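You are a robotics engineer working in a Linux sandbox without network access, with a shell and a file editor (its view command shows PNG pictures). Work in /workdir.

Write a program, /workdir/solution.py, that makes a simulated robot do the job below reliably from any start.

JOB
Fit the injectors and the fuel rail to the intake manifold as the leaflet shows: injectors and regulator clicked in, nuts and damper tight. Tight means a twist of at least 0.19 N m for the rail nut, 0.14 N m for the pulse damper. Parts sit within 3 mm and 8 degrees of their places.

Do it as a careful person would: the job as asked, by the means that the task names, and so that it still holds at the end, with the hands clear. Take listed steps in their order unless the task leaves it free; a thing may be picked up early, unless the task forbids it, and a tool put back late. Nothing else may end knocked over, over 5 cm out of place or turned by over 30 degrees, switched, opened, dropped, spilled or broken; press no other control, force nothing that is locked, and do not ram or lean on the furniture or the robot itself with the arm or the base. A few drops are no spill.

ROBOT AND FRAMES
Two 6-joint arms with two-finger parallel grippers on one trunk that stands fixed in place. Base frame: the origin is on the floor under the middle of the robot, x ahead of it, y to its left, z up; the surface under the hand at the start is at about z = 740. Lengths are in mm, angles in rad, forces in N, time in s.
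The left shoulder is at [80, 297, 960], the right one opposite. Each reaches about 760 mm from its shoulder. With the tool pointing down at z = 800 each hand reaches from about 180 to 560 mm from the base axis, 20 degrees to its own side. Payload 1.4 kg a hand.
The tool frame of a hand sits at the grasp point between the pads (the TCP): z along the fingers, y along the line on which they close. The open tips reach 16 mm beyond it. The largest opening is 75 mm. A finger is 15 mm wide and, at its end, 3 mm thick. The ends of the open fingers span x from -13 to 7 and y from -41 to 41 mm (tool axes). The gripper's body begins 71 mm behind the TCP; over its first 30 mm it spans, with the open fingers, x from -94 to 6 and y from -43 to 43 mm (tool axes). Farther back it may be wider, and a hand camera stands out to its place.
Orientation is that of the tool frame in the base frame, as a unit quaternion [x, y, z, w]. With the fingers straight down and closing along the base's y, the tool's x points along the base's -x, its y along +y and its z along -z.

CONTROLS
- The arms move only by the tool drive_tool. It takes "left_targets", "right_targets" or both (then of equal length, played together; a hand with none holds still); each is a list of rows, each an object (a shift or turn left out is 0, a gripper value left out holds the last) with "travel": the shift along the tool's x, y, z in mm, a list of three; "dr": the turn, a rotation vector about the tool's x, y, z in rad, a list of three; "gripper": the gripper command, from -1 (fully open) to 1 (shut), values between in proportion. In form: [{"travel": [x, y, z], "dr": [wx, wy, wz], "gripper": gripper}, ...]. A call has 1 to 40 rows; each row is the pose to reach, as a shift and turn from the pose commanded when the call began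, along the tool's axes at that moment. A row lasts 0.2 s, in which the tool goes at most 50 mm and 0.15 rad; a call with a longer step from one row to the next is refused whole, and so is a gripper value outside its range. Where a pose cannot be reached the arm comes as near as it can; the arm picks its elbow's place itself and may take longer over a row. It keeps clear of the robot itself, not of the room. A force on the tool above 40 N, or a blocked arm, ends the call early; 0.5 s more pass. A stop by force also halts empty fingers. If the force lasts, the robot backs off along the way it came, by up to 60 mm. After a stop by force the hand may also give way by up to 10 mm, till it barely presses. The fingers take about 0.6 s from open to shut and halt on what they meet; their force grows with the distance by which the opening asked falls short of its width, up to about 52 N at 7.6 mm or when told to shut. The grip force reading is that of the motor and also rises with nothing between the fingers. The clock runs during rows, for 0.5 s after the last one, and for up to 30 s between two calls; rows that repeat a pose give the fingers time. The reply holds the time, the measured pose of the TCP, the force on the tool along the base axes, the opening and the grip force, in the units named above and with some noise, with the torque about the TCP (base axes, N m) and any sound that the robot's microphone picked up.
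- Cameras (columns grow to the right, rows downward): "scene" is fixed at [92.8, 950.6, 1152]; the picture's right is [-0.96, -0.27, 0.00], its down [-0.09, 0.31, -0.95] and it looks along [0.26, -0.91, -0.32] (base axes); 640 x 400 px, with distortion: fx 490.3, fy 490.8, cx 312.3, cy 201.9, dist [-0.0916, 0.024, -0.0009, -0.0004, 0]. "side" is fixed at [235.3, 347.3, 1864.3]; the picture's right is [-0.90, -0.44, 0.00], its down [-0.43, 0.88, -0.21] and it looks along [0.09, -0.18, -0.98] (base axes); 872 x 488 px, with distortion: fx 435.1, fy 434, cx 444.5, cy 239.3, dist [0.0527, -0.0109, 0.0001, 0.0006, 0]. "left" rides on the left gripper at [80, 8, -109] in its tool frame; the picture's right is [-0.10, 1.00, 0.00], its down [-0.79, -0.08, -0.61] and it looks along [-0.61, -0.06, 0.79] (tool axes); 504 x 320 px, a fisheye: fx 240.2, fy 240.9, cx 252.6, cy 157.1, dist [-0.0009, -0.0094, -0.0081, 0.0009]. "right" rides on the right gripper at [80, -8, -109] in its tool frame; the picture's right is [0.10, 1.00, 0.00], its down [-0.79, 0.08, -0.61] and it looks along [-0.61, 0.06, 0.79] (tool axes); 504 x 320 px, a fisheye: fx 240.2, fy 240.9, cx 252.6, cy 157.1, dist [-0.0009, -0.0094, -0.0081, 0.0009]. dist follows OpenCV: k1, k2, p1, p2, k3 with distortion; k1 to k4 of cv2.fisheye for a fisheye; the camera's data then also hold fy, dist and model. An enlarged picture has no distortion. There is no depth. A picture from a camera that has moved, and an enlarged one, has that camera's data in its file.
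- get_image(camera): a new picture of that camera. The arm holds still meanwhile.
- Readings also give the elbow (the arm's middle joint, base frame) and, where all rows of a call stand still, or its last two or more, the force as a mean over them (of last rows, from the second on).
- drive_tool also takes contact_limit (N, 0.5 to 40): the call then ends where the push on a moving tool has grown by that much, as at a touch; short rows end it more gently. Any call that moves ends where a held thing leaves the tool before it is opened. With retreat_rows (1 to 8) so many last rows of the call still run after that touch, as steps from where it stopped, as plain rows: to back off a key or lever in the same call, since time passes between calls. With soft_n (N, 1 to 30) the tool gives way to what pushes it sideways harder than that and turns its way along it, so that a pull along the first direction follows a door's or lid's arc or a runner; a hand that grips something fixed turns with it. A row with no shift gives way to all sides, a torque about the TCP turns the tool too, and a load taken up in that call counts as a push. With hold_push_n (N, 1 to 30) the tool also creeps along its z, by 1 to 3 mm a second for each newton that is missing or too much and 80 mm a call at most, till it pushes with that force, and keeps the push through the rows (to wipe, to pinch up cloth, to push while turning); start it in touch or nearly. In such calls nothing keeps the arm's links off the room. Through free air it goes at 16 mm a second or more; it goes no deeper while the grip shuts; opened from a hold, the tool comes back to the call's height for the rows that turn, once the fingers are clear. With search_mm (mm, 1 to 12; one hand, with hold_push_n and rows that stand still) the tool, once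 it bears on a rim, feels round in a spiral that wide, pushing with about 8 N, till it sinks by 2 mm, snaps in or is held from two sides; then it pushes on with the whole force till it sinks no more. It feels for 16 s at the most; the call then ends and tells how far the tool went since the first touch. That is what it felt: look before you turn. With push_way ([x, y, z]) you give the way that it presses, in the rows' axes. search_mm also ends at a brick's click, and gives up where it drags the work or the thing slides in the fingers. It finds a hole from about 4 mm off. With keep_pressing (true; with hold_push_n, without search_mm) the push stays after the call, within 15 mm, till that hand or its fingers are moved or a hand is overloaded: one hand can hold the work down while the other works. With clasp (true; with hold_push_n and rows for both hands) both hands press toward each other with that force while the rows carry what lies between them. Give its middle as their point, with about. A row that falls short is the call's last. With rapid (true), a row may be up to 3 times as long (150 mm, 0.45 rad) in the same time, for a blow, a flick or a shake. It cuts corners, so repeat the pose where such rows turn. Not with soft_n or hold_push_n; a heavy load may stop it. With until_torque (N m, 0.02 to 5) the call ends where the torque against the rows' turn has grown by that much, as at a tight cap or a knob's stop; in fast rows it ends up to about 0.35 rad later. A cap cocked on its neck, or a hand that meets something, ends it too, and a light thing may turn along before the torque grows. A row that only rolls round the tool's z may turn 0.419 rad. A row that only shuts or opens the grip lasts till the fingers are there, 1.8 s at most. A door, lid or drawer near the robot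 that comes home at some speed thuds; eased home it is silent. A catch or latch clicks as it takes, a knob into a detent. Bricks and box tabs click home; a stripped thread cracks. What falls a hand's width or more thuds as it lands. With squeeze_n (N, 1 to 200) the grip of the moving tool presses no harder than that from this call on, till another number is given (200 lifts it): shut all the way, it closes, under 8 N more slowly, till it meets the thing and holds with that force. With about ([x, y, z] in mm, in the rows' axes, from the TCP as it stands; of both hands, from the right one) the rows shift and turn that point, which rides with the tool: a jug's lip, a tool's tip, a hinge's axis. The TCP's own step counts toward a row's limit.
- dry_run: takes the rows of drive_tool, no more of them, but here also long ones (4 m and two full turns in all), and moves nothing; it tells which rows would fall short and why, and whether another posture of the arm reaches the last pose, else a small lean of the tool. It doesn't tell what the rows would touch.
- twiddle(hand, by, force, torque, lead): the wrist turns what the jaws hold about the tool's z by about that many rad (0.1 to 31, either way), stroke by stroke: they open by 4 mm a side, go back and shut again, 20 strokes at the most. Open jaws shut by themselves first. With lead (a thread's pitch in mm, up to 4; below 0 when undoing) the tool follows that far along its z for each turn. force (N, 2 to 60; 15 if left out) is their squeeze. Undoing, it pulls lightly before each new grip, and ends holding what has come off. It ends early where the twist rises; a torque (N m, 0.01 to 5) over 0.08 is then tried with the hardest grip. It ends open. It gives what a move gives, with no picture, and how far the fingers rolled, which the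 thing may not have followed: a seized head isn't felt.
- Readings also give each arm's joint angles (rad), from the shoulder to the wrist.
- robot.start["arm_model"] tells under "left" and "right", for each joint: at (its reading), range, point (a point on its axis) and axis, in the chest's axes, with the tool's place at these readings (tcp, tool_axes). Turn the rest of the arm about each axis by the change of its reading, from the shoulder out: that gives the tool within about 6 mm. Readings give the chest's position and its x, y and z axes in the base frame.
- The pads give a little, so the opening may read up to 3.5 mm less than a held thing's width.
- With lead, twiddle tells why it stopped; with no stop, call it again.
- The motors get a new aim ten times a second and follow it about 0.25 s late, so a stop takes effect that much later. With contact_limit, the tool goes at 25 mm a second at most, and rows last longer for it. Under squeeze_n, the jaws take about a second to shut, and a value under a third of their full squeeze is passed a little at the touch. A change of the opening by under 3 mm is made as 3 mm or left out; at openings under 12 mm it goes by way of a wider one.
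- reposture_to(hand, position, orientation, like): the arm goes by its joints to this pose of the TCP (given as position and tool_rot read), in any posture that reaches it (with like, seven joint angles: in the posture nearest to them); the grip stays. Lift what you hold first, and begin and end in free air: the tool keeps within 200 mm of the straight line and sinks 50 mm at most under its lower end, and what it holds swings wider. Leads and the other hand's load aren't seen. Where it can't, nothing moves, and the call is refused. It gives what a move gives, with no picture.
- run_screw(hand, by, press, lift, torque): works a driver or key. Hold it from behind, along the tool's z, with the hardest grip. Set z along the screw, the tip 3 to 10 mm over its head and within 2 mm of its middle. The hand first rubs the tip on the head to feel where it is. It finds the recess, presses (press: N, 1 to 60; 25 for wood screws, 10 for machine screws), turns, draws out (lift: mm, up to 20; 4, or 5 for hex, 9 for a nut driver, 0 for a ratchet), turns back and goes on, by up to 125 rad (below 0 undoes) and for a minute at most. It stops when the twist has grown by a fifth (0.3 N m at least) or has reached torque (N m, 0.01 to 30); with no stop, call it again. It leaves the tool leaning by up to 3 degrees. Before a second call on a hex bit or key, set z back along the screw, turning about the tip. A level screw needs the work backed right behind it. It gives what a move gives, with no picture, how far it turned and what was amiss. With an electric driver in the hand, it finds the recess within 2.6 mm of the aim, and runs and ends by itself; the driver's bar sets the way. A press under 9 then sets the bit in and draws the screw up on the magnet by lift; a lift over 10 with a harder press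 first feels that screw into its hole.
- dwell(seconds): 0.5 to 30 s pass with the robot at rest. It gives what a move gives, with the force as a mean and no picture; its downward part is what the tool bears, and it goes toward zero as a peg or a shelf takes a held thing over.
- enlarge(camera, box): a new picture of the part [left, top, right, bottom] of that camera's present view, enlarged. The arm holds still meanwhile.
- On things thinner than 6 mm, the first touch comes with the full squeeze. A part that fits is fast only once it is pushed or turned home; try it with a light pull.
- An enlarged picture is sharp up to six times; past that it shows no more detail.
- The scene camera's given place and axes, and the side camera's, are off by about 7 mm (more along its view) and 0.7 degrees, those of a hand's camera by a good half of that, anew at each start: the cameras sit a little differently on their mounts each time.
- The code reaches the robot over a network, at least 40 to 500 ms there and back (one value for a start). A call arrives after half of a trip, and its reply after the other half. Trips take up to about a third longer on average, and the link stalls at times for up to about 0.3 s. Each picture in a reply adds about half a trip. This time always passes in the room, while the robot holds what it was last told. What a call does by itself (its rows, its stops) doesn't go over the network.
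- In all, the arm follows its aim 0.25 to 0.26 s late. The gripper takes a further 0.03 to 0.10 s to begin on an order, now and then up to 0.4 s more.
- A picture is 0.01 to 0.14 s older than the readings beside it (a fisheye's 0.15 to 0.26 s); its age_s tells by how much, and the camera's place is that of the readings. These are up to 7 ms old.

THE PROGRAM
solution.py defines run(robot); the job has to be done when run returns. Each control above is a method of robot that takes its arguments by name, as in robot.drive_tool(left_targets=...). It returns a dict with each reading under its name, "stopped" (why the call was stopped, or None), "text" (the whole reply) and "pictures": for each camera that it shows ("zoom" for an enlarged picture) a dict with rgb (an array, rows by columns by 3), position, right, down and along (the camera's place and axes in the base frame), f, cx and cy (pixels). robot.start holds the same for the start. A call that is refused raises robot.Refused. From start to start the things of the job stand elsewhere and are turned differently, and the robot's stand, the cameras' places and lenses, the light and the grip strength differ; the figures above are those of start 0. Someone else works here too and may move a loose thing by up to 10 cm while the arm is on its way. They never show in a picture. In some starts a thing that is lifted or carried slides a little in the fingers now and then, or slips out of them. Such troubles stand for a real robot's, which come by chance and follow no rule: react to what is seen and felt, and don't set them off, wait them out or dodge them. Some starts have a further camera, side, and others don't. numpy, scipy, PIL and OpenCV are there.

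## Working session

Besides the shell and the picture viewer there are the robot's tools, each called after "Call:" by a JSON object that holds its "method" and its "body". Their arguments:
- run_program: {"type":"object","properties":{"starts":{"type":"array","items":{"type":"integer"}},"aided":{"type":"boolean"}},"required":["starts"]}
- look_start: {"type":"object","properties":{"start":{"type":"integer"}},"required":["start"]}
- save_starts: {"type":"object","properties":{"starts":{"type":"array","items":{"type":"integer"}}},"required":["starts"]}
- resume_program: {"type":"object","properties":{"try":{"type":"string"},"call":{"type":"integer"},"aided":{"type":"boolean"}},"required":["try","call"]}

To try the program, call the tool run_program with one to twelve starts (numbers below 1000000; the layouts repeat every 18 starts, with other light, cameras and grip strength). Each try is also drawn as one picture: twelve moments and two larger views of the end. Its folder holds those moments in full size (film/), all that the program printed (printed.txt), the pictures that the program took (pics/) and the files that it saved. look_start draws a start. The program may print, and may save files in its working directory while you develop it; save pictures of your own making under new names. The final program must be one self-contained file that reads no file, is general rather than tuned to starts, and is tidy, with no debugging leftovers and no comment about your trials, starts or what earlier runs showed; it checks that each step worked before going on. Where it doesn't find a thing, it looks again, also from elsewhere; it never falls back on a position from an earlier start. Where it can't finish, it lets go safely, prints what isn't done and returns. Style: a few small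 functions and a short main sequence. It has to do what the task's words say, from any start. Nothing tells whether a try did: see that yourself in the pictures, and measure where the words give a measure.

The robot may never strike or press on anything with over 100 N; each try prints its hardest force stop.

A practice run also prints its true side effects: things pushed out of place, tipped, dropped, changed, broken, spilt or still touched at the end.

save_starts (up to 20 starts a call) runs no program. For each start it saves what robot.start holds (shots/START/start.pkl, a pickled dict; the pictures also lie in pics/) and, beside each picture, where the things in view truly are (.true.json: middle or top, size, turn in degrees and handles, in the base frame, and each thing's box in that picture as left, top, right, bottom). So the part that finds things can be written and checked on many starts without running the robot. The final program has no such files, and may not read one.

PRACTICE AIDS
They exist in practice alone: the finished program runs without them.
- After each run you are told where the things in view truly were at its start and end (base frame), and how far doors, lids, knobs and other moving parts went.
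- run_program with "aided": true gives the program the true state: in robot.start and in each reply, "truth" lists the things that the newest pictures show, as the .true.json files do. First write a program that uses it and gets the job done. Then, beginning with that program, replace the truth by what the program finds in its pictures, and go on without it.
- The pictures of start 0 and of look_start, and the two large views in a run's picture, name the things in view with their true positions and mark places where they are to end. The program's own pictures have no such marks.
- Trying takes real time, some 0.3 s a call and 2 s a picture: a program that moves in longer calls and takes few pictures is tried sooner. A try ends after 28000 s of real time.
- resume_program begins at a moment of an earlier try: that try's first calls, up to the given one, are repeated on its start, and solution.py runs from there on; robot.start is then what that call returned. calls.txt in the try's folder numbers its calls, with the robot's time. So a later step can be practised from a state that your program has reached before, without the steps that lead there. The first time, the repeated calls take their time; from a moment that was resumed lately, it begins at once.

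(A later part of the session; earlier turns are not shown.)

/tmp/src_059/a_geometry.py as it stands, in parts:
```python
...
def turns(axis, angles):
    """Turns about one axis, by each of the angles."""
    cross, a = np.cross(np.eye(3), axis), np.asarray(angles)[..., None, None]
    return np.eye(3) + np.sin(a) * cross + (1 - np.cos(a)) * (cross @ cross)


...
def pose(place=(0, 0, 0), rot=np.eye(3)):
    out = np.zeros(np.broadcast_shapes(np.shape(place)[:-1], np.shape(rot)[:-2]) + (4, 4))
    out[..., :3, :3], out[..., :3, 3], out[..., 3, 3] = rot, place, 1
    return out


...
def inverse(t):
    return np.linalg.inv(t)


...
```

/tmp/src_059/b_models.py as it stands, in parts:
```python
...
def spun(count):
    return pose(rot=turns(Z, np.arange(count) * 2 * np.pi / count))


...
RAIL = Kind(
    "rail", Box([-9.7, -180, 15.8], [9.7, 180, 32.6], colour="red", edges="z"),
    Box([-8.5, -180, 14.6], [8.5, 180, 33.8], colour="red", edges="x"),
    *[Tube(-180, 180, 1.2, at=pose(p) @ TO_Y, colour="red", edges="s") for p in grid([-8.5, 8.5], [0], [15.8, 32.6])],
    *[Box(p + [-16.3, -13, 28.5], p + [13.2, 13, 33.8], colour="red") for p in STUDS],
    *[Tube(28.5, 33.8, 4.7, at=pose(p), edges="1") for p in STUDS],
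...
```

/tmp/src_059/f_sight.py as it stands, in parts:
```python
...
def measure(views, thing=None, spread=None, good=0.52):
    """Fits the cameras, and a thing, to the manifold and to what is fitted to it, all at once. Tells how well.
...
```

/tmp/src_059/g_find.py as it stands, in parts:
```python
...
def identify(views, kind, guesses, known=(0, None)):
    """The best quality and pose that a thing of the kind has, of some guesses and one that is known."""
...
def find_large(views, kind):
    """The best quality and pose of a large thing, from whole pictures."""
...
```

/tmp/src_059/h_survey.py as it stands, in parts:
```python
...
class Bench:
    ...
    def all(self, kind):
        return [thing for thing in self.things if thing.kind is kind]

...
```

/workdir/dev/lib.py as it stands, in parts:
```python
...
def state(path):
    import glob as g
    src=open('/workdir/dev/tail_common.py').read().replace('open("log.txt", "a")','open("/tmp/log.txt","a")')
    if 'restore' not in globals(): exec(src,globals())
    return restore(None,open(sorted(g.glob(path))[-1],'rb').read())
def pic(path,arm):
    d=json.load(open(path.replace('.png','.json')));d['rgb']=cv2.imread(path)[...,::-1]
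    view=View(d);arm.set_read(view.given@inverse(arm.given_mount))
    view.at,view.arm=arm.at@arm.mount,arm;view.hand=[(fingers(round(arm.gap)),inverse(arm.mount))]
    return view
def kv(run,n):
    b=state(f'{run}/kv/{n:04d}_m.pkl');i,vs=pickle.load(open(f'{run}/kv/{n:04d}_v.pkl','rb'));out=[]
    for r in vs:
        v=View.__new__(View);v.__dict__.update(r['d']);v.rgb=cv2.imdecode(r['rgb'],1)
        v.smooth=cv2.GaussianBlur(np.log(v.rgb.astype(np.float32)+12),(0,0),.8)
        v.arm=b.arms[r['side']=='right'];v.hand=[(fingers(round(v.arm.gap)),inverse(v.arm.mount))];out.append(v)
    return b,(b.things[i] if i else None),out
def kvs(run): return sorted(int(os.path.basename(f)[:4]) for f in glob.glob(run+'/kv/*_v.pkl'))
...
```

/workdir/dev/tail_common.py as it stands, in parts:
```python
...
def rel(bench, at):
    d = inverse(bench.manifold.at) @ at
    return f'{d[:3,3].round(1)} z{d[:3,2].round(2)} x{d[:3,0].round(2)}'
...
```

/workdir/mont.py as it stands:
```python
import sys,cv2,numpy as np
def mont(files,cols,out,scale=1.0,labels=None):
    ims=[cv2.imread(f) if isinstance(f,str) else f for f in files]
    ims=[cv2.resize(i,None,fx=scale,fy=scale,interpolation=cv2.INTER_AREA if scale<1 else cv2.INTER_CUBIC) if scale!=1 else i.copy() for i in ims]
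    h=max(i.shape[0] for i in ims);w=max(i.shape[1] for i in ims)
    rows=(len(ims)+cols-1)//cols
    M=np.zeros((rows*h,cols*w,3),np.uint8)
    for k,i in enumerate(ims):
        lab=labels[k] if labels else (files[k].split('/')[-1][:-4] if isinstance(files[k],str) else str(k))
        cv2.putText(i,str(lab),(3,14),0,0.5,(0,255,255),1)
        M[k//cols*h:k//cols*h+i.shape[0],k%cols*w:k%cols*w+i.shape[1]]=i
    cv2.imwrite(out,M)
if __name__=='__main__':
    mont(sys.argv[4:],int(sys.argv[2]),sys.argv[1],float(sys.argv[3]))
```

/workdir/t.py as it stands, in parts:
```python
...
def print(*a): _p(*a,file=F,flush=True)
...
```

```bash
cd /workdir && cat dev/lg.sh dev/lib.py dev/trace.py dev/tail_common.py dev/full.py dev/one.py res2.sh
```

```text
#!/bin/bash
# lg.sh run from to : log lines between calls
awk -v a=$2 -v b=$3 '{n=substr($0,2,4)+0; if(n>=a&&n<=b) print}' /workdir/runs/$1/log.txt | sed -E 's/^\[ *([0-9]+) +[0-9]+\]/\1/; s/ x\[[^]]*\]//g; s/ +/ /g; s/\[ /[/g' | cut -c1-${4:-190}
import glob,pickle,sys,os,json
sys.path.insert(0,'/workdir')
from mont import mont
for f in sorted(glob.glob('/workdir/src/*.py')): exec(compile(open(f).read(),f,'exec'))
np.set_printoptions(suppress=True,precision=2,linewidth=170)
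def draw(view,items,im=None,k=1,col=(0,255,255),step=1.0,screens=()):
    if im is None: im=cv2.resize(view.rgb[...,::-1],None,fx=k,fy=k,interpolation=cv2.INTER_CUBIC) if k!=1 else view.rgb[...,::-1].copy()
    for shape,T in items:
        o=Outline(view,shape,inverse(view.at)@T,[(s,inverse(view.at)@t) for s,t in screens],step)
        for p in (o.origin+.5)*k-.5:
            x,y=int(round(p[0])),int(round(p[1]))
            if 0<=y<im.shape[0] and 0<=x<im.shape[1]: im[y,x]=col
    return im
def tri(obs):
    A=np.zeros((3,3));b=np.zeros(3)
    for v,p in obs:
        r=v.rays([p])[0];M=np.eye(3)-np.outer(r,r);A+=M;b+=M@v.at[:3,3]
    x=np.linalg.solve(A,b)
    return x,[round(float(norm(v.project(x)-p)),1) for v,p in obs]
class Bag: pass
def load_rec(path):
    rec,man,TR=pickle.load(open(path,'rb'));out=[]
    for r in rec:
        v=View.__new__(View);v.__dict__.update(r['d']);v.rgb=cv2.imdecode(r['rgb'],1)
        v.smooth=cv2.GaussianBlur(np.log(v.rgb.astype(np.float32)+12),(0,0),.8)
        v.tag=r['tag'];v.hand=[(fingers(round(r['gap'])),inverse(r['mount']))];v.arm=Bag();v.arm.side=r['side'];v.arm.things=[];v.arm.mount=r['mount'];v.arm.other=Bag();v.arm.other.at=r['other'];v.arm.other.gap=75
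        out.append(v)
    return out,man,TR
def state(path):
    import glob as g
    src=open('/workdir/dev/tail_common.py').read().replace('open("log.txt", "a")','open("/tmp/log.txt","a")')
    if 'restore' not in globals(): exec(src,globals())
    return restore(None,open(sorted(g.glob(path))[-1],'rb').read())
def pic(path,arm):
    d=json.load(open(path.replace('.png','.json')));d['rgb']=cv2.imread(path)[...,::-1]
    view=View(d);arm.set_read(view.given@inverse(arm.given_mount))
    view.at,view.arm=arm.at@arm.mount,arm;view.hand=[(fingers(round(arm.gap)),inverse(arm.mount))]
    return view
def kv(run,n):
    b=state(f'{run}/kv/{n:04d}_m.pkl');i,vs=pickle.load(open(f'{run}/kv/{n:04d}_v.pkl','rb'));out=[]
    for r in vs:
        v=View.__new__(View);v.__dict__.update(r['d']);v.rgb=cv2.imdecode(r['rgb'],1)
        v.smooth=cv2.GaussianBlur(np.log(v.rgb.astype(np.float32)+12),(0,0),.8)
        v.arm=b.arms[r['side']=='right'];v.hand=[(fingers(round(v.arm.gap)),inverse(v.arm.mount))];out.append(v)
    return b,(b.things[i] if i else None),out
def kvs(run): return sorted(int(os.path.basename(f)[:4]) for f in glob.glob(run+'/kv/*_v.pkl'))
DEG=np.array([1,1,1,57.3,57.3,57.3])
B=[None];VW=[None]
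def st(arm,tag=''):
    b=B[0];t=arm.load
    log('   ',tag,arm.side[0],'F',arm.force,'gap',arm.gap,('load '+rel(b,t.at)) if t else apply(inverse(b.manifold.at),apply(arm.at,PINCH)).round(1))
def tru(name):
    log('    truth',name,[(t['centre'],t['yaw'],t['tilt']) for t in (B[0].arms[0].robot.truth or []) if t['name']==name])
def _ref(r,views,thing,*a,**k): VW[0]=(r[0],views)
traced('refine',_ref)
PRE=[None]
def _look(r,arm,thing,doubt):
    log('  look',arm.side,thing.kind.name,f'{VW[0][0]:.2f}','moved',(thing.middle-PRE[0]).round(1),rel(B[0],thing.at));snap(VW[0][1][-1],'look',[thing])
traced('look',_look,lambda arm,thing,d:PRE.__setitem__(0,thing.middle))
def _hold(r,arm):
    d=difference(PRE[0],arm.load.hold)*DEG;log('  hold',arm.side,f'{r or 0:.2f}',d.round(1),'gap',arm.gap);[snap(v,f'hold{i}') for i,v in enumerate(VW[0][1])]
traced('check_hold',_hold,lambda arm:PRE.__setitem__(0,arm.load.hold))
def _m0(views,thing=None,*a,**k): PRE[0]=({v.arm:v.arm.at for v in views},thing and thing.hold,time.time());dump(views,thing)
def _m1(r,views,thing=None,*a,**k):
    log('  measure',f'{r:.2f} {time.time()-PRE[0][2]:.1f}s',*[f'{a.side[0]}{(a.at[:3,3]-t[:3,3]).round(1)}' for a,t in PRE[0][0].items()],*([f'hold{(difference(PRE[0][1],thing.hold)*DEG).round(1)}'] if thing and thing.arm else []),rel(B[0],thing.at) if thing else '')
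    [snap(v,f'm{i}') for i,v in enumerate(views) if v.model!='fisheye' or r<.5]
def dump(views,thing):
    os.makedirs('kv',exist_ok=True);save(B[0],'m','kv')
    pickle.dump((thing and B[0].things.index(thing),[dict(side=v.arm.side,rgb=cv2.imencode('.jpg',v.rgb,[cv2.IMWRITE_JPEG_QUALITY,97,cv2.IMWRITE_JPEG_SAMPLING_FACTOR,cv2.IMWRITE_JPEG_SAMPLING_FACTOR_444])[1],d={k:x for k,x in v.__dict__.items() if k not in('rgb','smooth','arm','hand')}) for v in views]),open(f'kv/{Counted.n:04d}_v.pkl','wb'))
traced('measure',_m1,_m0)
def _gr(arm,thing,g,w):
    g=inverse(thing.kind.spine)@g;log('grip',arm.side,thing.kind.name,f'h{apply(g,PINCH)[2]:.0f} t{np.arccos(-g[2,2]):.2f}',rel(B[0],thing.at))
traced('grip',lambda r,arm,*a:st(arm,'gripped'),_gr)
def still(arm,n=3,**o):
    r=arm.robot.drive_tool(**{arm.side+'_targets':[{}]*n},**o);arm.note(r);return r
def way(arm): return (-arm.at[2,:3]).tolist()
_run=run
def run(robot):
    if 'BLOBS' in globals(): globals()['BLOB']=base64.b64decode(BLOBS[min(BLOBS,key=lambda t:abs(t-robot.start['time_s']))])
    robot=Counted(robot);bench=B[0]=restore(robot,BLOB) if 'BLOB' in globals() else Bench(robot)
    try: body(bench)
    except Exception: log(traceback.format_exc());print(traceback.format_exc()[-300:])
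    save(bench,'end')
def see(arm,t,size=70):
    measure([v for a in (arm,arm.other) for v in pictures(a,apply(t.at,STUDS+Z*20) if t.kind is RAIL else [t.middle],size)],t)
TN={SEAL:'injector seal',INJECTOR:'fuel injector',SPACER:'rail spacer',RAIL:'fuel rail',NUT:'rail nut',REGULATOR:'pressure regulator',DAMPER:'pulse damper'}
def near(t):
    c=[x for x in (B[0].arms[0].robot.truth or []) if x['name']==TN[t.kind]]
    if not c: return ''
    x=min(c,key=lambda x:norm(x['centre']-t.middle));return f"true {x['centre']} {x['yaw']} {x['tilt']}"
_follow=Arm.follow
def follow_(arm,*a,**k):
    try: _follow(arm,*a,**k)
    finally:
        if norm(arm.force)>13: st(arm,'FORCE')
Arm.follow=follow_
_push=Arm.push
def push_(arm,f,*a,**k):
    r=_push(arm,f,*a,**k)
    if f!=1: st(arm,f'push{f} {k or ""}')
    return r
Arm.push=push_
_press=Arm.press
def press_(arm,p,f):
    r=_press(arm,p,f);st(arm,f'press{f}');return r
Arm.press=press_
traced('swing',lambda r,arm,t,g,by,*a,**k:by>0 and log('    swing',f'{by:.2f}',bool(r),apply(inverse(B[0].manifold.at),apply(arm.at,PINCH)).round(1),'Mz',arm.moment[2],'gap',arm.gap,f'z {t.at[2,3]-740:.1f}',near(t)))
traced('tighten',lambda r,arm,t,tq,room:log('    tighten',r,f'{tq:.2f} {room:.2f}',arm.moment[2],arm.gap,near(t)))
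traced('best_strokes',lambda r,arm,*a:log('  strokes',arm.side,f'{r[0]:.2f}',len(r)>1 and (f't{np.arccos(-r[1][2,2]):.2f}',np.round(r[2:],2))))
traced('is_seated',lambda r,e,t:log('  seated',r,near(t)))
traced('fit_part',lambda r,b,s:(save(b,s.kind.name),log('FITTED',s.kind.name,f'{b.arms[0].robot.t:.0f}s',usage())))
def _insp(r,bench,kind,place):
    log('inspect',kind.name,place.round(),f'{r[0]:.2f}',r[1] is not None and rel(bench,r[1]))
    if r[1] is not None: snap(LAST[0],f'insp_{kind.name}_{r[0]:.2f}',[Thing(kind,r[1])])
LAST=[None]
traced('close_view',lambda r,*a:r and LAST.__setitem__(0,r))
traced('inspect',_insp)
traced('find_large',lambda r,v,k:log('large',k.name,f'{r[0]:.2f}',r[1] is not None and rel(B[0],r[1])))
traced('find_leaflet',lambda r,v,k:log('large leaflet',f'{r[0]:.2f}',r[1] is not None and rel(B[0],r[1])))
def _sv(r,b):
    log('SURVEY',{k.name:len(b.all(k)) for k in [*PARTS,*LARGE] if len(b.all(k))!=PARTS.get(k,1)},b.manifold.at[:3,3],usage());save(b,'survey')
traced('survey',_sv)
def _rc(b,t): log('TROUBLE',t,''.join(f' <{f.name}' for f in traceback.extract_tb(t.__traceback__)[::-1] if f.name!='g'));save(b,'trouble')
traced('recover',lambda r,*a:log('recovered',r),_rc)
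traced('look_for',lambda *a:0,lambda b,k,n=None:log('LOOK_FOR',k.name,n))
traced('put_away',lambda *a:0,lambda b,a:log('PUT_AWAY',a.side))
traced('set_down',lambda *a:0,lambda a,p:log('SET_DOWN',a.side,rel(B[0],p)))
traced('press_flat',lambda *a:0,lambda a,p,o:log('PRESS_FLAT',a.side))
traced('twist_of',lambda r,*a:abs(r)>.05 and log('  TWIST',r))
traced('start_thread',lambda r,a:log('  thread',r,near(a.load)))
traced('line_up',lambda r,arm,*a:save(B[0],'lined'))
traced('best_shove',lambda r,a,t:log('SHOVE',t.middle,r[0],r[2],a.load and 'with load'))
_shove=shove
def shove(a,t):
    try: _shove(a,t)
    finally: st(a,'shoved')


# ================================================================ DEV ONLY
import pickle, time, traceback, base64, os
np.set_printoptions(suppress=True, precision=2, linewidth=190)
LOG = open("log.txt", "a")
T0 = time.time()
DEG = np.array([1, 1, 1, 57.3, 57.3, 57.3])
cv2.setNumThreads(1)
try:
    import ctypes,re as _re
        _l=ctypes.CDLL(_p)
        for _n in ('openblas_set_num_threads','scipy_openblas_set_num_threads64_','scipy_openblas_set_num_threads','openblas_set_num_threads64_'):
            if hasattr(_l,_n): getattr(_l,_n)(1)
except Exception: pass
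import resource
def usage(): return f'cpu {time.process_time():.0f}s mem {resource.getrusage(resource.RUSAGE_SELF).ru_maxrss//1024}M'
class Counted:
    n = 0
    def __init__(self, robot): self.robot, self.start, self.Refused, self.t, self.truth, self.pics = robot, robot.start, robot.Refused, 0, robot.start.get('truth'), 0
    def __getattr__(self, name):
        def call(**k):
            Counted.n += 1
            r = getattr(self.robot, name)(**k)
            self.t = r.get('time_s', self.t); self.last = r
            if r.get('truth'): self.truth = r['truth']
            txt = r.get('text', '')
            if r.get('stopped') or 'sound' in txt or 'heard' in txt or 'click' in txt or 'thud' in txt or 'crack' in txt:
                log('   !!', name, r.get('stopped'), {a: b for a, b in r.items() if a.startswith('sound')}, [l for l in txt.split('\n') if not l.startswith(('left', 'right', 'chest', 'time'))][:4])
            return r
        return call
def log(*a):
    print(f"[{Counted.n:4d} {time.time()-T0:5.0f}]", *a, file=LOG, flush=True)
def truth(reply, name):
    return [t for t in (reply.get("truth") or []) if t["name"] == name]
KINDS = {k.name: k for k in list(globals().values()) if isinstance(k, Kind)}
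def save(bench, tag, where='st'):
    arms = [{k: v for k, v in a.__dict__.items() if k not in ('robot', 'things', 'other', 'load', 'reply', 'whole')} for a in bench.arms]
    lens = [{k: v for k, v in a.whole.__dict__.items() if k in ('model', 'dist', 'focal', 'centre', 'size')} for a in bench.arms]
    things = [dict({k: v for k, v in t.__dict__.items() if k not in ('shape',)}, kind=t.kind.name, arm=t.arm and t.arm.side) for t in bench.things]
    os.makedirs(where, exist_ok=True)
    pickle.dump((Counted.n, arms, lens, things), open(f'{where}/{Counted.n:04d}_{tag}.pkl', 'wb'))
def restore(robot, blob):
    n, arms, lens, things = pickle.loads(blob); Counted.n = n
    b = Bench.__new__(Bench); b.things, b.lost, b.arms, b.last_seen, b.views = [], [], [], {}, []
    for d, l in zip(arms, lens):
        a = Arm.__new__(Arm); a.__dict__.update(d); a.robot, a.things, a.load = robot, b.things, None; a.mishaps=d.get('mishaps',[]);a.sounds=d.get('sounds',[]);a.shut=d.get('shut',False)
        if len(a.error)>18: a.wander=a.error[18:];a.error=a.error[:18];a.doubt=a.doubt[:18,:18]
        a.whole = View.__new__(View); a.whole.__dict__.update(l); b.arms.append(a)
    b.arms[0].other, b.arms[1].other = b.arms[::-1]
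    for d in things:
        t = Thing(KINDS[d['kind']], d['rest']); t.__dict__.update(d, kind=t.kind, arm=d['arm'] and b.arms[d['arm'] == 'right'])
        if t.arm: t.arm.load = t
        if t.seat is None and t.fitted: t.seat=t.rest
        b.things.append(t)
    b.manifold = b.things[0]
    if robot: [a.note(robot.start) for a in b.arms]
    return b
def draw(view, items, col=(0, 255, 255), step=1.0):
    im = view.rgb[..., ::-1].copy()
    for shape, T, screens in items:
        o = Outline(view, shape, inverse(view.at) @ T, screens, step)
        for x, y in o.origin.round().astype(int): im[y, x] = col
    return im
def snap(view, tag, things=None):
    os.makedirs('ov', exist_ok=True)
    ts = view.arm.things if things is None else things
    im = draw(view, [(t.shape, t.at, screens_for(view, t)) for t in ts] + [(view.hand[0][0], view.at @ view.hand[0][1], [])], step=1.0 if view.model != 'fisheye' else 3)
    cv2.imwrite(f'ov/{Counted.n:04d}_{tag.replace(" ", "_")}.jpg', im, [cv2.IMWRITE_JPEG_QUALITY, 92])
def rel(bench, at):
    d = inverse(bench.manifold.at) @ at
    return f'{d[:3,3].round(1)} z{d[:3,2].round(2)} x{d[:3,0].round(2)}'
def traced(name, after, before=None):
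    f = globals()[name]
    def g(*a, **k):
        if before: before(*a, **k)
        try: r = f(*a, **k)
        except Trouble as e:
            if name in ('look', 'check_hold'): after(None, *a, **k)
            raise
        after(r, *a, **k); return r
    globals()[name] = g
def body(b):
    try:
        if 'BLOB' not in globals(): persist(b,get_bearings);persist(b,survey)
        work(b)
    except Trouble as t: log('GAVE UP',t);print('GAVE UP',t)
    clear_hands(b);log('LEFT',[s.kind.name for s in steps_left(b)])
def body(b):
    try: persist(b,fit_next)
    except Trouble as t: log('GAVE UP',t);print('GAVE UP',t)
    log('LEFT',[s.kind.name for s in steps_left(b)])
#!/bin/bash
# res2.sh tail state1 state2 ...   (several states, told apart by the robot's time)
cd /workdir; tail=$1; shift
python3 - "$@" > /tmp/blob.py <<'P'
import base64,sys,glob,os
print('BLOBS={')
for g in sys.argv[1:]:
    f=sorted(glob.glob(g))[-1];n=int(os.path.basename(f)[:4]);run=f.split('/st/')[0]
    t=[float(l.split()[1]) for l in open(run+'/calls.txt') if l.split()[0]==str(n)][0]
    print(f'{t}:{base64.b64encode(open(f,"rb").read())!r},');print(run,n,t,file=sys.stderr)
print('}')
P
./build.sh /tmp/blob.py dev/trace.py $tail
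```

```bash
cd /workdir && dev/lg.sh 060_start76 985 1065 170; echo ------; dev/lg.sh 060_start81 1280 1345 170
```

```text
987 measure 0.64 1.6s r[-0.1 0.1 -0.1] l[-0.2 0.3 0.1] hold[-0. 0. 0. 0.1 0.2 -0. ] [25.7 88.1 152.6] z[-0. -0. 1.]
989 push4 r F [-0.2 0. 4.9] gap 17.8 load [23.9 88.5 96.3] z[-0.02 -0.02 1. ]
990 press4 r F [-6.8 -5.1 4.3] gap 17.8 load [25.3 87.2 95.7] z[-0.02 -0.02 1. ]
991 push3 r F [0.6 0.8 5.6] gap 17.8 load [25. 87.7 96. ] z[-0.02 -0.02 1. ]
1002 measure 0.63 1.5s r[3.5 -0.5 0.2] l[0.1 0.5 0.1] [26.6 88.3 97.8] z[-0. -0. 1.]
1002 seated True true [501.0, 38.0, 855.0] -1.0 0
1002 FITTED spacer 1329s cpu 153s mem 358M
1003 grip right rail h0 t2.10 [-108.4 18.1 13.7] z[-0.01 0.01 1. ]
1008 look right rail 0.71 moved [-0.5 -0.4 -1.8] [-109.1 18. 12. ] z[-0. -0. 1.]
1013 look right rail 0.71 moved [-0.8 1.8 0.1] [-109.7 19.8 12. ] z[-0.01 -0. 1. ]
1018 gripped r F [1.5 0.3 0.5] gap 19.7 [-110. 20.7 36.2]
1022 hold right 0.73 [0.3 -2.1 -1.1 -0.7 0. -0.5] gap 19.7
1023 !! drive_tool stopped in row 5 (right hand): the held thing left the tool; the commanded pose is now the measured one {} ['stopped in row 5 (right hand): the held th
1023 TROUBLE the right arm was stopped on its way <follow <follow_ <move <line_up <enter <insert <fit_part <fit_next <persist
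1029 recovered None
1029 LOOK_FOR rail [385.55 -35.9 943.84]
1033 large rail 0.70 [-45.3 7.2 -2.9] z[-0.38 -0.08 0.92]
1033 grip right rail h0 t1.80 [-45.3 7.2 2.1] z[-0.38 -0.08 0.92]
1038 look right rail 0.66 moved [0.1 0.9 -6. ] [-45.1 7.1 -3.9] z[-0.39 -0.04 0.92]
1044 look right rail 0.67 moved [0.7 -1. -1.7] [-44.4 6.3 -5.7] z[-0.38 -0.04 0.92]
1050 gripped r F [0.8 -0.4 0. ] gap 19.8 [-54. 5.4 16.7]
1054 hold right 0.64 [-0.4 -1. 0.7 -0.5 -0. 0.2] gap 19.8
------
1283 measure 0.59 0.9s r[-0.4 0.6 -0.4] l[-0.2 -0.3 0.1] hold[0. -0.2 0.2 0.2 0.2 0. ] [25.5 88.2 150.1] z[0. -0.01 1. ]
1285 push4 r F [0.6 -0.3 7.7] gap 17.8 load [25.6 88.1 95.7] z[-0. -0.01 1. ]
1286 press4 r F [0.1 -0.4 8.8] gap 17.8 load [25.8 87.9 95.6] z[-0. -0. 1.]
1287 push3 r F [-1.3 -0.8 5. ] gap 17.8 load [25.8 87.8 96. ] z[-0. -0. 1.]
1298 measure 0.57 1.2s r[1.1 1.5 -1.4] l[-1.3 1. 0. ] [26.6 88.7 96.8] z[-0.01 -0. 1. ]
1298 seated True true [501.0, 39.0, 855.0] 8.0 0
1298 FITTED spacer 2022s cpu 230s mem 358M
1299 grip right rail h0 t1.80 [-103.9 38.8 0.7] z[-0.02 0.01 1. ]
1304 look right rail 0.04 moved [0. 0. 0.] [-103.9 38.8 0.7] z[-0.02 0.01 1. ]
1304 TROUBLE the rail is not where it was <look <grip <pick_up <take_easiest <fetch <insert <fit_part <fit_next <persist
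1309 recovered None
1309 LOOK_FOR rail [356.37 -13.3 763.95]
1313 large rail 0.75 [-66.5 -14.4 -4.1] z[-0.16 0.09 0.98]
1313 grip right rail h-18 t1.80 [-66.5 -14.4 0.9] z[-0.16 0.09 0.98]
1318 look right rail 0.67 moved [-15.8 -7.6 12. ] [-86.4 -17.1 16.5] z[-0.01 -0.13 0.99]
1324 look right rail 0.64 moved [-0.1 -0.8 -1.3] [-86.5 -17.9 15.1] z[-0.01 -0.13 0.99]
1330 gripped r F [-0.9 -1. -0.2] gap 19.7 [-97.2 -36.6 36.4]
1334 hold right 0.64 [-0. -0.1 1.5 0.9 0. -0.3] gap 19.7
1335 !! drive_tool None {} ['heard: pop']
```

```bash
cd /workdir && ls runs/060_start76/pics | awk -F_ '$1>=1025 && $1<=1060' | grep png | tr '\n' ' '; echo; ls runs/060_start81/pics | awk -F_ '$1>=1300 && $1<=1340' | grep png | tr '\n' ' '; echo; ls runs/060_start76/ov | awk -F_ '$1>=1020 && $1<=1060' | tr '\n' ' '; ls runs/060_start81/ov | awk -F_ '$1>=1300 && $1<=1340' | tr '\n' ' '; grep -n "103[0-9] \|102[0-9] " runs/060_start76/calls.txt | head -20
```

```text
1025_zoom.png 1030_right.png 1031_zoom.png 1033_left.png 1034_zoom.png 1041_right.png 1042_zoom.png 1044_left.png 1045_zoom.png 1057_right.png 1058_zoom.png 1060_left.png 
1300_zoom.png 1303_zoom.png 1310_zoom.png 1316_right.png 1317_zoom.png 1319_left.png 1320_zoom.png 1327_right.png 1328_zoom.png 1330_left.png 1331_zoom.png 1338_right.png 1339_zoom.png 
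1022_hold0.jpg 1022_hold1.jpg 1038_look.jpg 1044_look.jpg 1054_hold0.jpg 1054_hold1.jpg 1304_look.jpg 1318_look.jpg 1324_look.jpg 1334_hold0.jpg 1334_hold1.jpg 1020:1020 1350.4 s dwell
1021:1021 1350.5 s get_image
1022:1022 1350.7 s enlarge
1023:1023 1353.1 s drive_tool
1024:1024 1354.2 s dwell
1025:1025 1355.3 s dwell
1026:1026 1356.3 s drive_tool
1027:1027 1357.5 s drive_tool
1028:1028 1360.2 s drive_tool
1029:1029 1362.8 s drive_tool
1030:1030 1365.9 s drive_tool
1031:1031 1367.0 s dwell
1032:1032 1367.0 s get_image
1033:1033 1367.2 s enlarge
1034:1034 1371.1 s drive_tool
1035:1035 1373.9 s drive_tool
1036:1036 1375.0 s dwell
1037:1037 1375.1 s get_image
1038:1038 1375.2 s enlarge
1039:1039 1376.5 s drive_tool
```

```bash
cd /workdir && ls runs/060_start76/pics | head -12; ls runs/060_start76/pics | tail -4; grep -c "get_image\|enlarge" runs/060_start76/calls.txt; wc -l runs/060_start76/calls.txt; cat runs/060_start76/pics/1030_right.json; sed -n 1,14p runs/060_start76/calls.txt
```

```text
000_left.json
000_left.png
000_right.json
000_right.png
000_scene.json
000_scene.png
000_side.json
000_side.png
006_zoom.json
006_zoom.png
009_zoom.json
009_zoom.png
994_left.json
994_left.png
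995_zoom.json
995_zoom.png
885
2928 runs/060_start76/calls.txt
{"position": [399.0, -44.2, 985.2], "right": [-0.5543, 0.8317, -0.0335], "down": [0.3251, 0.2535, 0.9111], "along": [0.7661, 0.4941, -0.4109], "f": 240.2, "cx": 252.6, "cy": 157.1, "fy": 240.9, "dist": [-0.0009, -0.0094, -0.0081, 0.0009], "model": "fisheye", "age_s": 0.239}1 2.2 s drive_tool
2 3.8 s drive_tool
3 4.8 s drive_tool
4 5.9 s dwell
5 6.0 s enlarge
6 7.2 s drive_tool
7 8.3 s dwell
8 8.4 s enlarge
9 11.1 s drive_tool
10 12.2 s dwell
11 12.3 s get_image
12 12.4 s enlarge
13 20.4 s drive_tool
14 21.5 s dwell
```

```bash
cd /workdir && cat >> dev/lib.py <<'E'
def picmap(run):
    calls=[int(l.split()[0]) for l in open(run+'/calls.txt') if l.split()[-1] in('get_image','enlarge')]
    fs=sorted((f for f in glob.glob(run+'/pics/*.png') if not os.path.basename(f).startswith('000_')),key=lambda f:int(os.path.basename(f).split('_')[0]))
    if len(calls)!=len(fs): print('picmap mismatch',len(calls),len(fs))
    return dict(zip(calls,fs))
E
cat > /tmp/a.py <<'E'
exec(open('dev/lib.py').read())
for r,a,b in(('runs/060_start76',1020,1056),('runs/060_start81',1300,1336)):
    m=picmap(r);print({k:os.path.basename(v) for k,v in m.items() if a<=k<=b})
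E
OMP_NUM_THREADS=1 python3 /tmp/a.py
```

```text
{1021: '1080_right.png', 1022: '1081_zoom.png', 1032: '1091_right.png', 1033: '1092_zoom.png', 1037: '1096_right.png', 1038: '1097_zoom.png', 1043: '1102_right.png', 1044: '1103_zoom.png', 1053: '1112_right.png', 1054: '1113_zoom.png'}
{1303: '1371_right.png', 1304: '1372_zoom.png', 1312: '1380_right.png', 1313: '1381_zoom.png', 1317: '1385_right.png', 1318: '1386_zoom.png', 1323: '1391_right.png', 1324: '1392_zoom.png', 1333: '1401_right.png', 1334: '1402_zoom.png'}
```

```bash
cd /workdir && A=runs/060_start76; B=runs/060_start81; python3 mont.py /tmp/m.png 4 1 $A/pics/1091_right.png $A/pics/1092_zoom.png $A/ov/1038_look.jpg $A/ov/1054_hold0.jpg $B/pics/1380_right.png $B/pics/1381_zoom.png $B/ov/1318_look.jpg $B/ov/1334_hold0.jpg && echo ok
```

```text
ok
```

View /tmp/m.png

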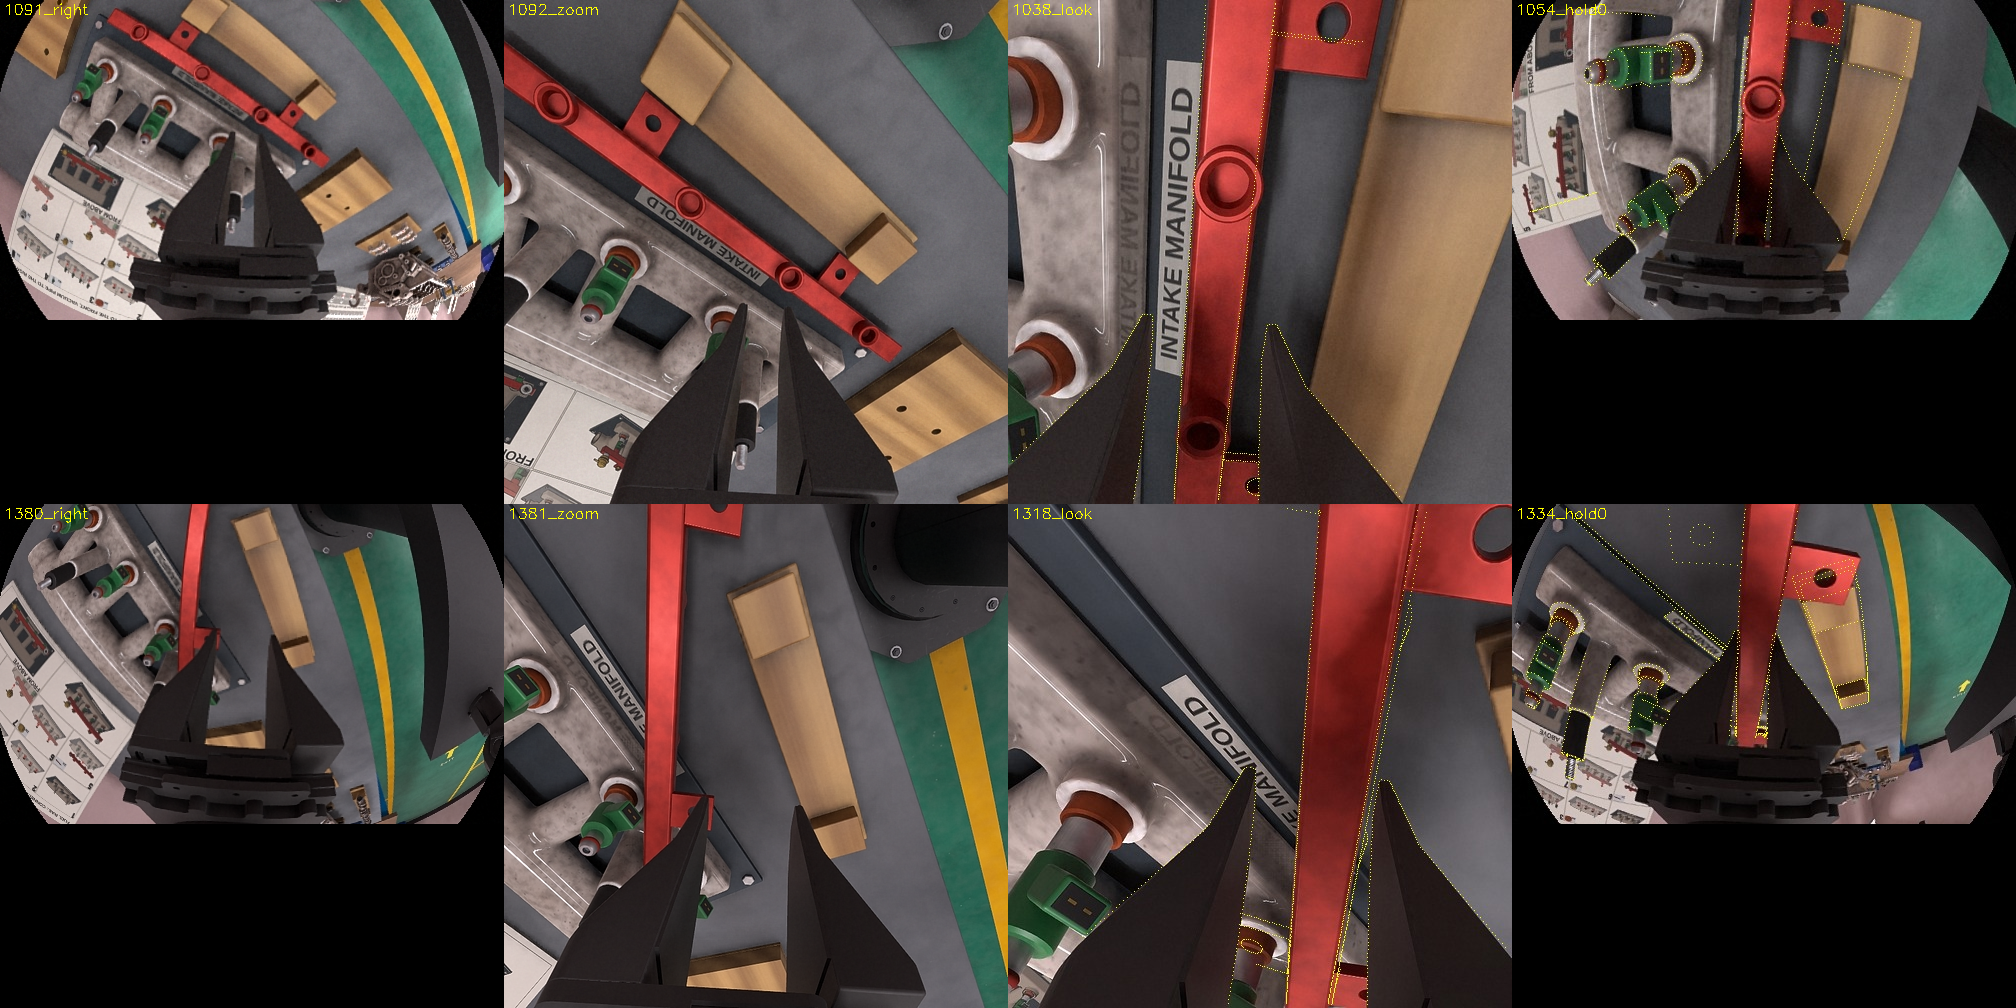

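```bash
cd /workdir && cat > /tmp/a.py <<'E'
exec(open('dev/lib.py').read())
BAR=pose(Z*24.2)
ROLLS=BAR@(pose(rot=turns(Y,np.arange(4)*np.pi/2))[:,None]@spun(2)).reshape(-1,4,4)@inverse(BAR)
_fit=fit;OUT=[None]
def fit(*a,**k):
    r=_fit(*a,**k);OUT[0]=r[2];return r
def det():
    os_=[o for o in OUT[0] if o.shape is RAIL.shape]
    s=np.concatenate([o.sure for o in os_]);p=np.vstack([o.points for o in os_])
    d=np.abs(p-Z*24.2)[:,[0,2]].max(1)>10.2
    return f'all {s.sum()/(len(s)+8):.2f} bar {s[~d].mean():.2f}({(~d).sum()}) det {s[d].sum()/(d.sum()+8):.2f}({d.sum()})'
for r,st,cs in(('runs/060_start76','1023_trouble',(1032,1033)),('runs/060_start81','1304_trouble',(1312,1313))):
    m=picmap(r);b=state(f'{r}/st/{st}.pkl');[b.things.remove(t) for t in b.all(RAIL)]
    for a in b.arms: a.load=None
    arm=b.arms[1];arm.gap=34;vs=[pic(m[c],arm) for c in cs]
    q,at=find_large(vs,RAIL);print(r,q,rel(b,at))
    for roll in ROLLS:
        q2,at2=identify(vs,RAIL,[(0,at@roll)]);print(f'  {q2:.2f}',det(),rel(b,at2))
for r in ('runs/060_start81','runs/060_start76','runs/060_start79','runs/060_start85'):
  k=0
  for n in kvs(r):
    if n<900: continue
    b,t,vs=kv(r,n)
    if t is not None and t.kind is RAIL and k<6:
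        k+=1;q=measure(vs,t,None if t.arm else [2,2,3,.02,.02,.01]);print(r,n,f'{q:.2f}',det(),rel(b,t.at))
E
OMP_NUM_THREADS=1 python3 /tmp/a.py
```

```text
runs/060_start76 0.7027372511559592 [-45.3   7.2  -3. ] z[-0.38 -0.08  0.92] x[-0.92 -0.   -0.38]
  0.73 all 0.73 bar 0.80(815) det 0.56(303) [-39.6  14.6 -11.9] z[-0.43 -0.08  0.9 ] x[-0.9   0.   -0.43]
  0.65 all 0.65 bar 0.80(935) det 0.28(367) [-42.4  11.6  -9.8] z[-0.39 -0.08  0.92] x[0.92 0.   0.39]
  0.59 all 0.59 bar 0.80(810) det 0.14(352) [-31.2   6.1  26.9] z[-0.91  0.   -0.43] x[ 0.42  0.08 -0.9 ]
  0.54 all 0.54 bar 0.73(721) det 0.28(516) [-30.   -3.8  24.6] z[-0.87  0.01 -0.49] x[-0.49 -0.16  0.86]
  0.69 all 0.69 bar 0.78(562) det 0.55(374) [-62.5  11.4  37.4] z[ 0.4   0.04 -0.92] x[ 0.92 -0.    0.4 ]
  0.75 all 0.75 bar 0.79(565) det 0.70(402) [-64.6  12.9  43.4] z[ 0.35  0.   -0.94] x[-0.94  0.   -0.35]
  0.48 all 0.48 bar 0.73(800) det 0.15(584) [-76.2   0.3   7.7] z[0.95 0.01 0.32] x[-0.31 -0.13  0.94]
  0.64 all 0.64 bar 0.78(834) det 0.16(240) [-71.8  -9.9  -2.6] z[0.92 0.   0.38] x[ 0.38  0.18 -0.91]
runs/060_start81 0.7529714907397199 [-61.4  -7.4  -4.1] z[-0.18  0.07  0.98] x[ 0.78 -0.6   0.19]
  0.76 all 0.76 bar 0.83(434) det 0.07(38) [-65.1 -13.4  -7.9] z[-0.2   0.04  0.98] x[ 0.78 -0.6   0.18]
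  0.69 all 0.69 bar 0.82(395) det 0.42(178) [-58.9  -4.4  -7.5] z[-0.27 -0.07  0.96] x[-0.78  0.6  -0.17]
  0.66 all 0.66 bar 0.82(415) det 0.06(106) [-76.2  17.6   7.8] z[ 0.78 -0.6   0.19] x[ 0.23 -0.01 -0.97]
  0.54 all 0.54 bar 0.79(375) det 0.23(288) [-85.9   5.7  10.9] z[ 0.78 -0.61  0.12] x[-0.12  0.05  0.99]
  0.63 all 0.63 bar 0.83(290) det 0.45(300) [-65.6   1.7  42.3] z[ 0.2  -0.06 -0.98] x[-0.78  0.6  -0.19]
  0.67 all 0.67 bar 0.82(320) det 0.44(208) [-70.6  -4.1  41.2] z[ 0.26 -0.03 -0.96] x[ 0.77 -0.6   0.23]
  0.55 all 0.55 bar 0.78(414) det 0.22(282) [-46.6 -21.9  19.8] z[-0.75  0.6  -0.27] x[-0.34  0.    0.94]
  0.70 all 0.70 bar 0.83(468) det 0.36(172) [-45.7 -20.2  18.9] z[-0.78  0.6  -0.18] x[ 0.26  0.05 -0.96]
runs/060_start81 1346 0.46 all 0.33 bar 0.39(1457) det 0.20(648) [  0.9  -1.3 137. ] z[ 0.04 -0.    1.  ] x[ 1.    0.03 -0.04]
runs/060_start81 1357 0.41 all 0.51 bar 0.63(1456) det 0.21(591) [  1.5   2.8 126.1] z[-0.01  0.01  1.  ] x[ 1.   -0.01  0.01]
runs/060_start81 1369 0.43 all 0.54 bar 0.63(1462) det 0.31(569) [  1.1   5.3 126.5] z[-0.    0.01  1.  ] x[ 1.   -0.01  0.  ]
runs/060_start81 1381 0.43 all 0.55 bar 0.64(1477) det 0.31(569) [ -0.    2.8 128. ] z[-0.01 -0.01  1.  ] x[1.   0.01 0.01]
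runs/060_start81 1390 0.44 all 0.55 bar 0.65(1485) det 0.28(566) [  1.4  -0.3 125.4] z[ 0. -0.  1.] x[ 1.   -0.01 -0.  ]
runs/060_start81 1402 0.44 all 0.55 bar 0.64(1496) det 0.30(564) [  1.2  -0.6 123.8] z[-0. -0.  1.] x[1. 0. 0.]
runs/060_start76 1066 0.48 all 0.33 bar 0.37(1252) det 0.24(607) [ -9.6   2.  141.6] z[ 0.02 -0.04  1.  ] x[ 1.   -0.01 -0.02]
runs/060_start76 1078 0.50 all 0.36 bar 0.43(1234) det 0.21(565) [  3.9   4.2 134.7] z[ 0.01 -0.    1.  ] x[ 1.    0.   -0.01]
runs/060_start76 1087 0.50 all 0.33 bar 0.38(1070) det 0.22(485) [  5.4   4.4 133.5] z[-0.02 -0.    1.  ] x[1.   0.   0.02]
runs/060_start76 1095 0.50 all 0.28 bar 0.30(1072) det 0.23(491) [  5.3   4.2 133.5] z[-0.03 -0.    1.  ] x[1.   0.   0.03]
runs/060_start76 1104 0.51 all 0.32 bar 0.37(1207) det 0.22(509) [  6.2  11.4 133.2] z[-0.02 -0.    1.  ] x[1.   0.   0.02]
runs/060_start76 1112 0.49 all 0.29 bar 0.31(1107) det 0.23(460) [  5.4  11.4 133.3] z[-0.03 -0.    1.  ] x[1.   0.01 0.03]
runs/060_start79 1200 0.53 all 0.68 bar 0.70(1441) det 0.63(605) [ -2.9   4.1 134.8] z[-0.01 -0.02  1.  ] x[ 1.   -0.01  0.01]
runs/060_start79 1211 0.50 all 0.43 bar 0.44(1384) det 0.42(615) [ -1.6  -0.4 129.9] z[-0. -0.  1.] x[ 1.   -0.01  0.  ]
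runs/060_start79 1222 0.61 all 0.67 bar 0.69(1499) det 0.65(613) [ -3.2   0.5 121.6] z[ 0.01 -0.    1.  ] x[ 1.    0.   -0.01]
runs/060_start79 1233 0.53 all 0.67 bar 0.68(1516) det 0.64(613) [ -1.2  -0.5 124.8] z[0. 0. 1.] x[ 1. -0. -0.]
runs/060_start79 1244 0.45 all 0.44 bar 0.44(1347) det 0.42(610) [ -0.8  -0.3 124.1] z[-0. -0.  1.] x[1. 0. 0.]
runs/060_start79 1258 0.51 all 0.63 bar 0.64(1122) det 0.61(452) [ -0.3  -0.6 102.4] z[-0.  0.  1.] x[ 1.   -0.01  0.  ]
runs/060_start85 1631 0.56 all 0.68 bar 0.67(1826) det 0.70(798) [  1.    1.2 140.1] z[ 0.01 -0.01  1.  ] x[ 1.    0.01 -0.01]
runs/060_start85 1643 0.56 all 0.69 bar 0.69(1598) det 0.70(676) [  1.   -1.4 127.8] z[-0.01  0.01  1.  ] x[1.   0.01 0.01]
runs/060_start85 1655 0.55 all 0.67 bar 0.69(1690) det 0.61(706) [ -1.5   1.4 120.6] z[ 0. -0.  1.] x[ 1. -0. -0.]
runs/060_start85 1667 0.49 all 0.40 bar 0.43(1444) det 0.36(742) [  0.2  -0.4 127.3] z[-0.    0.01  1.  ] x[1.   0.02 0.  ]
runs/060_start85 1679 0.60 all 0.70 bar 0.70(1650) det 0.71(666) [ -1.4   0.2 122.3] z[0. 0. 1.] x[ 1.  0. -0.]
runs/060_start85 1691 0.62 all 0.70 bar 0.70(1648) det 0.71(664) [ -0.6   0.7 121.9] z[0. 0. 1.] x[ 1.    0.01 -0.  ]
```

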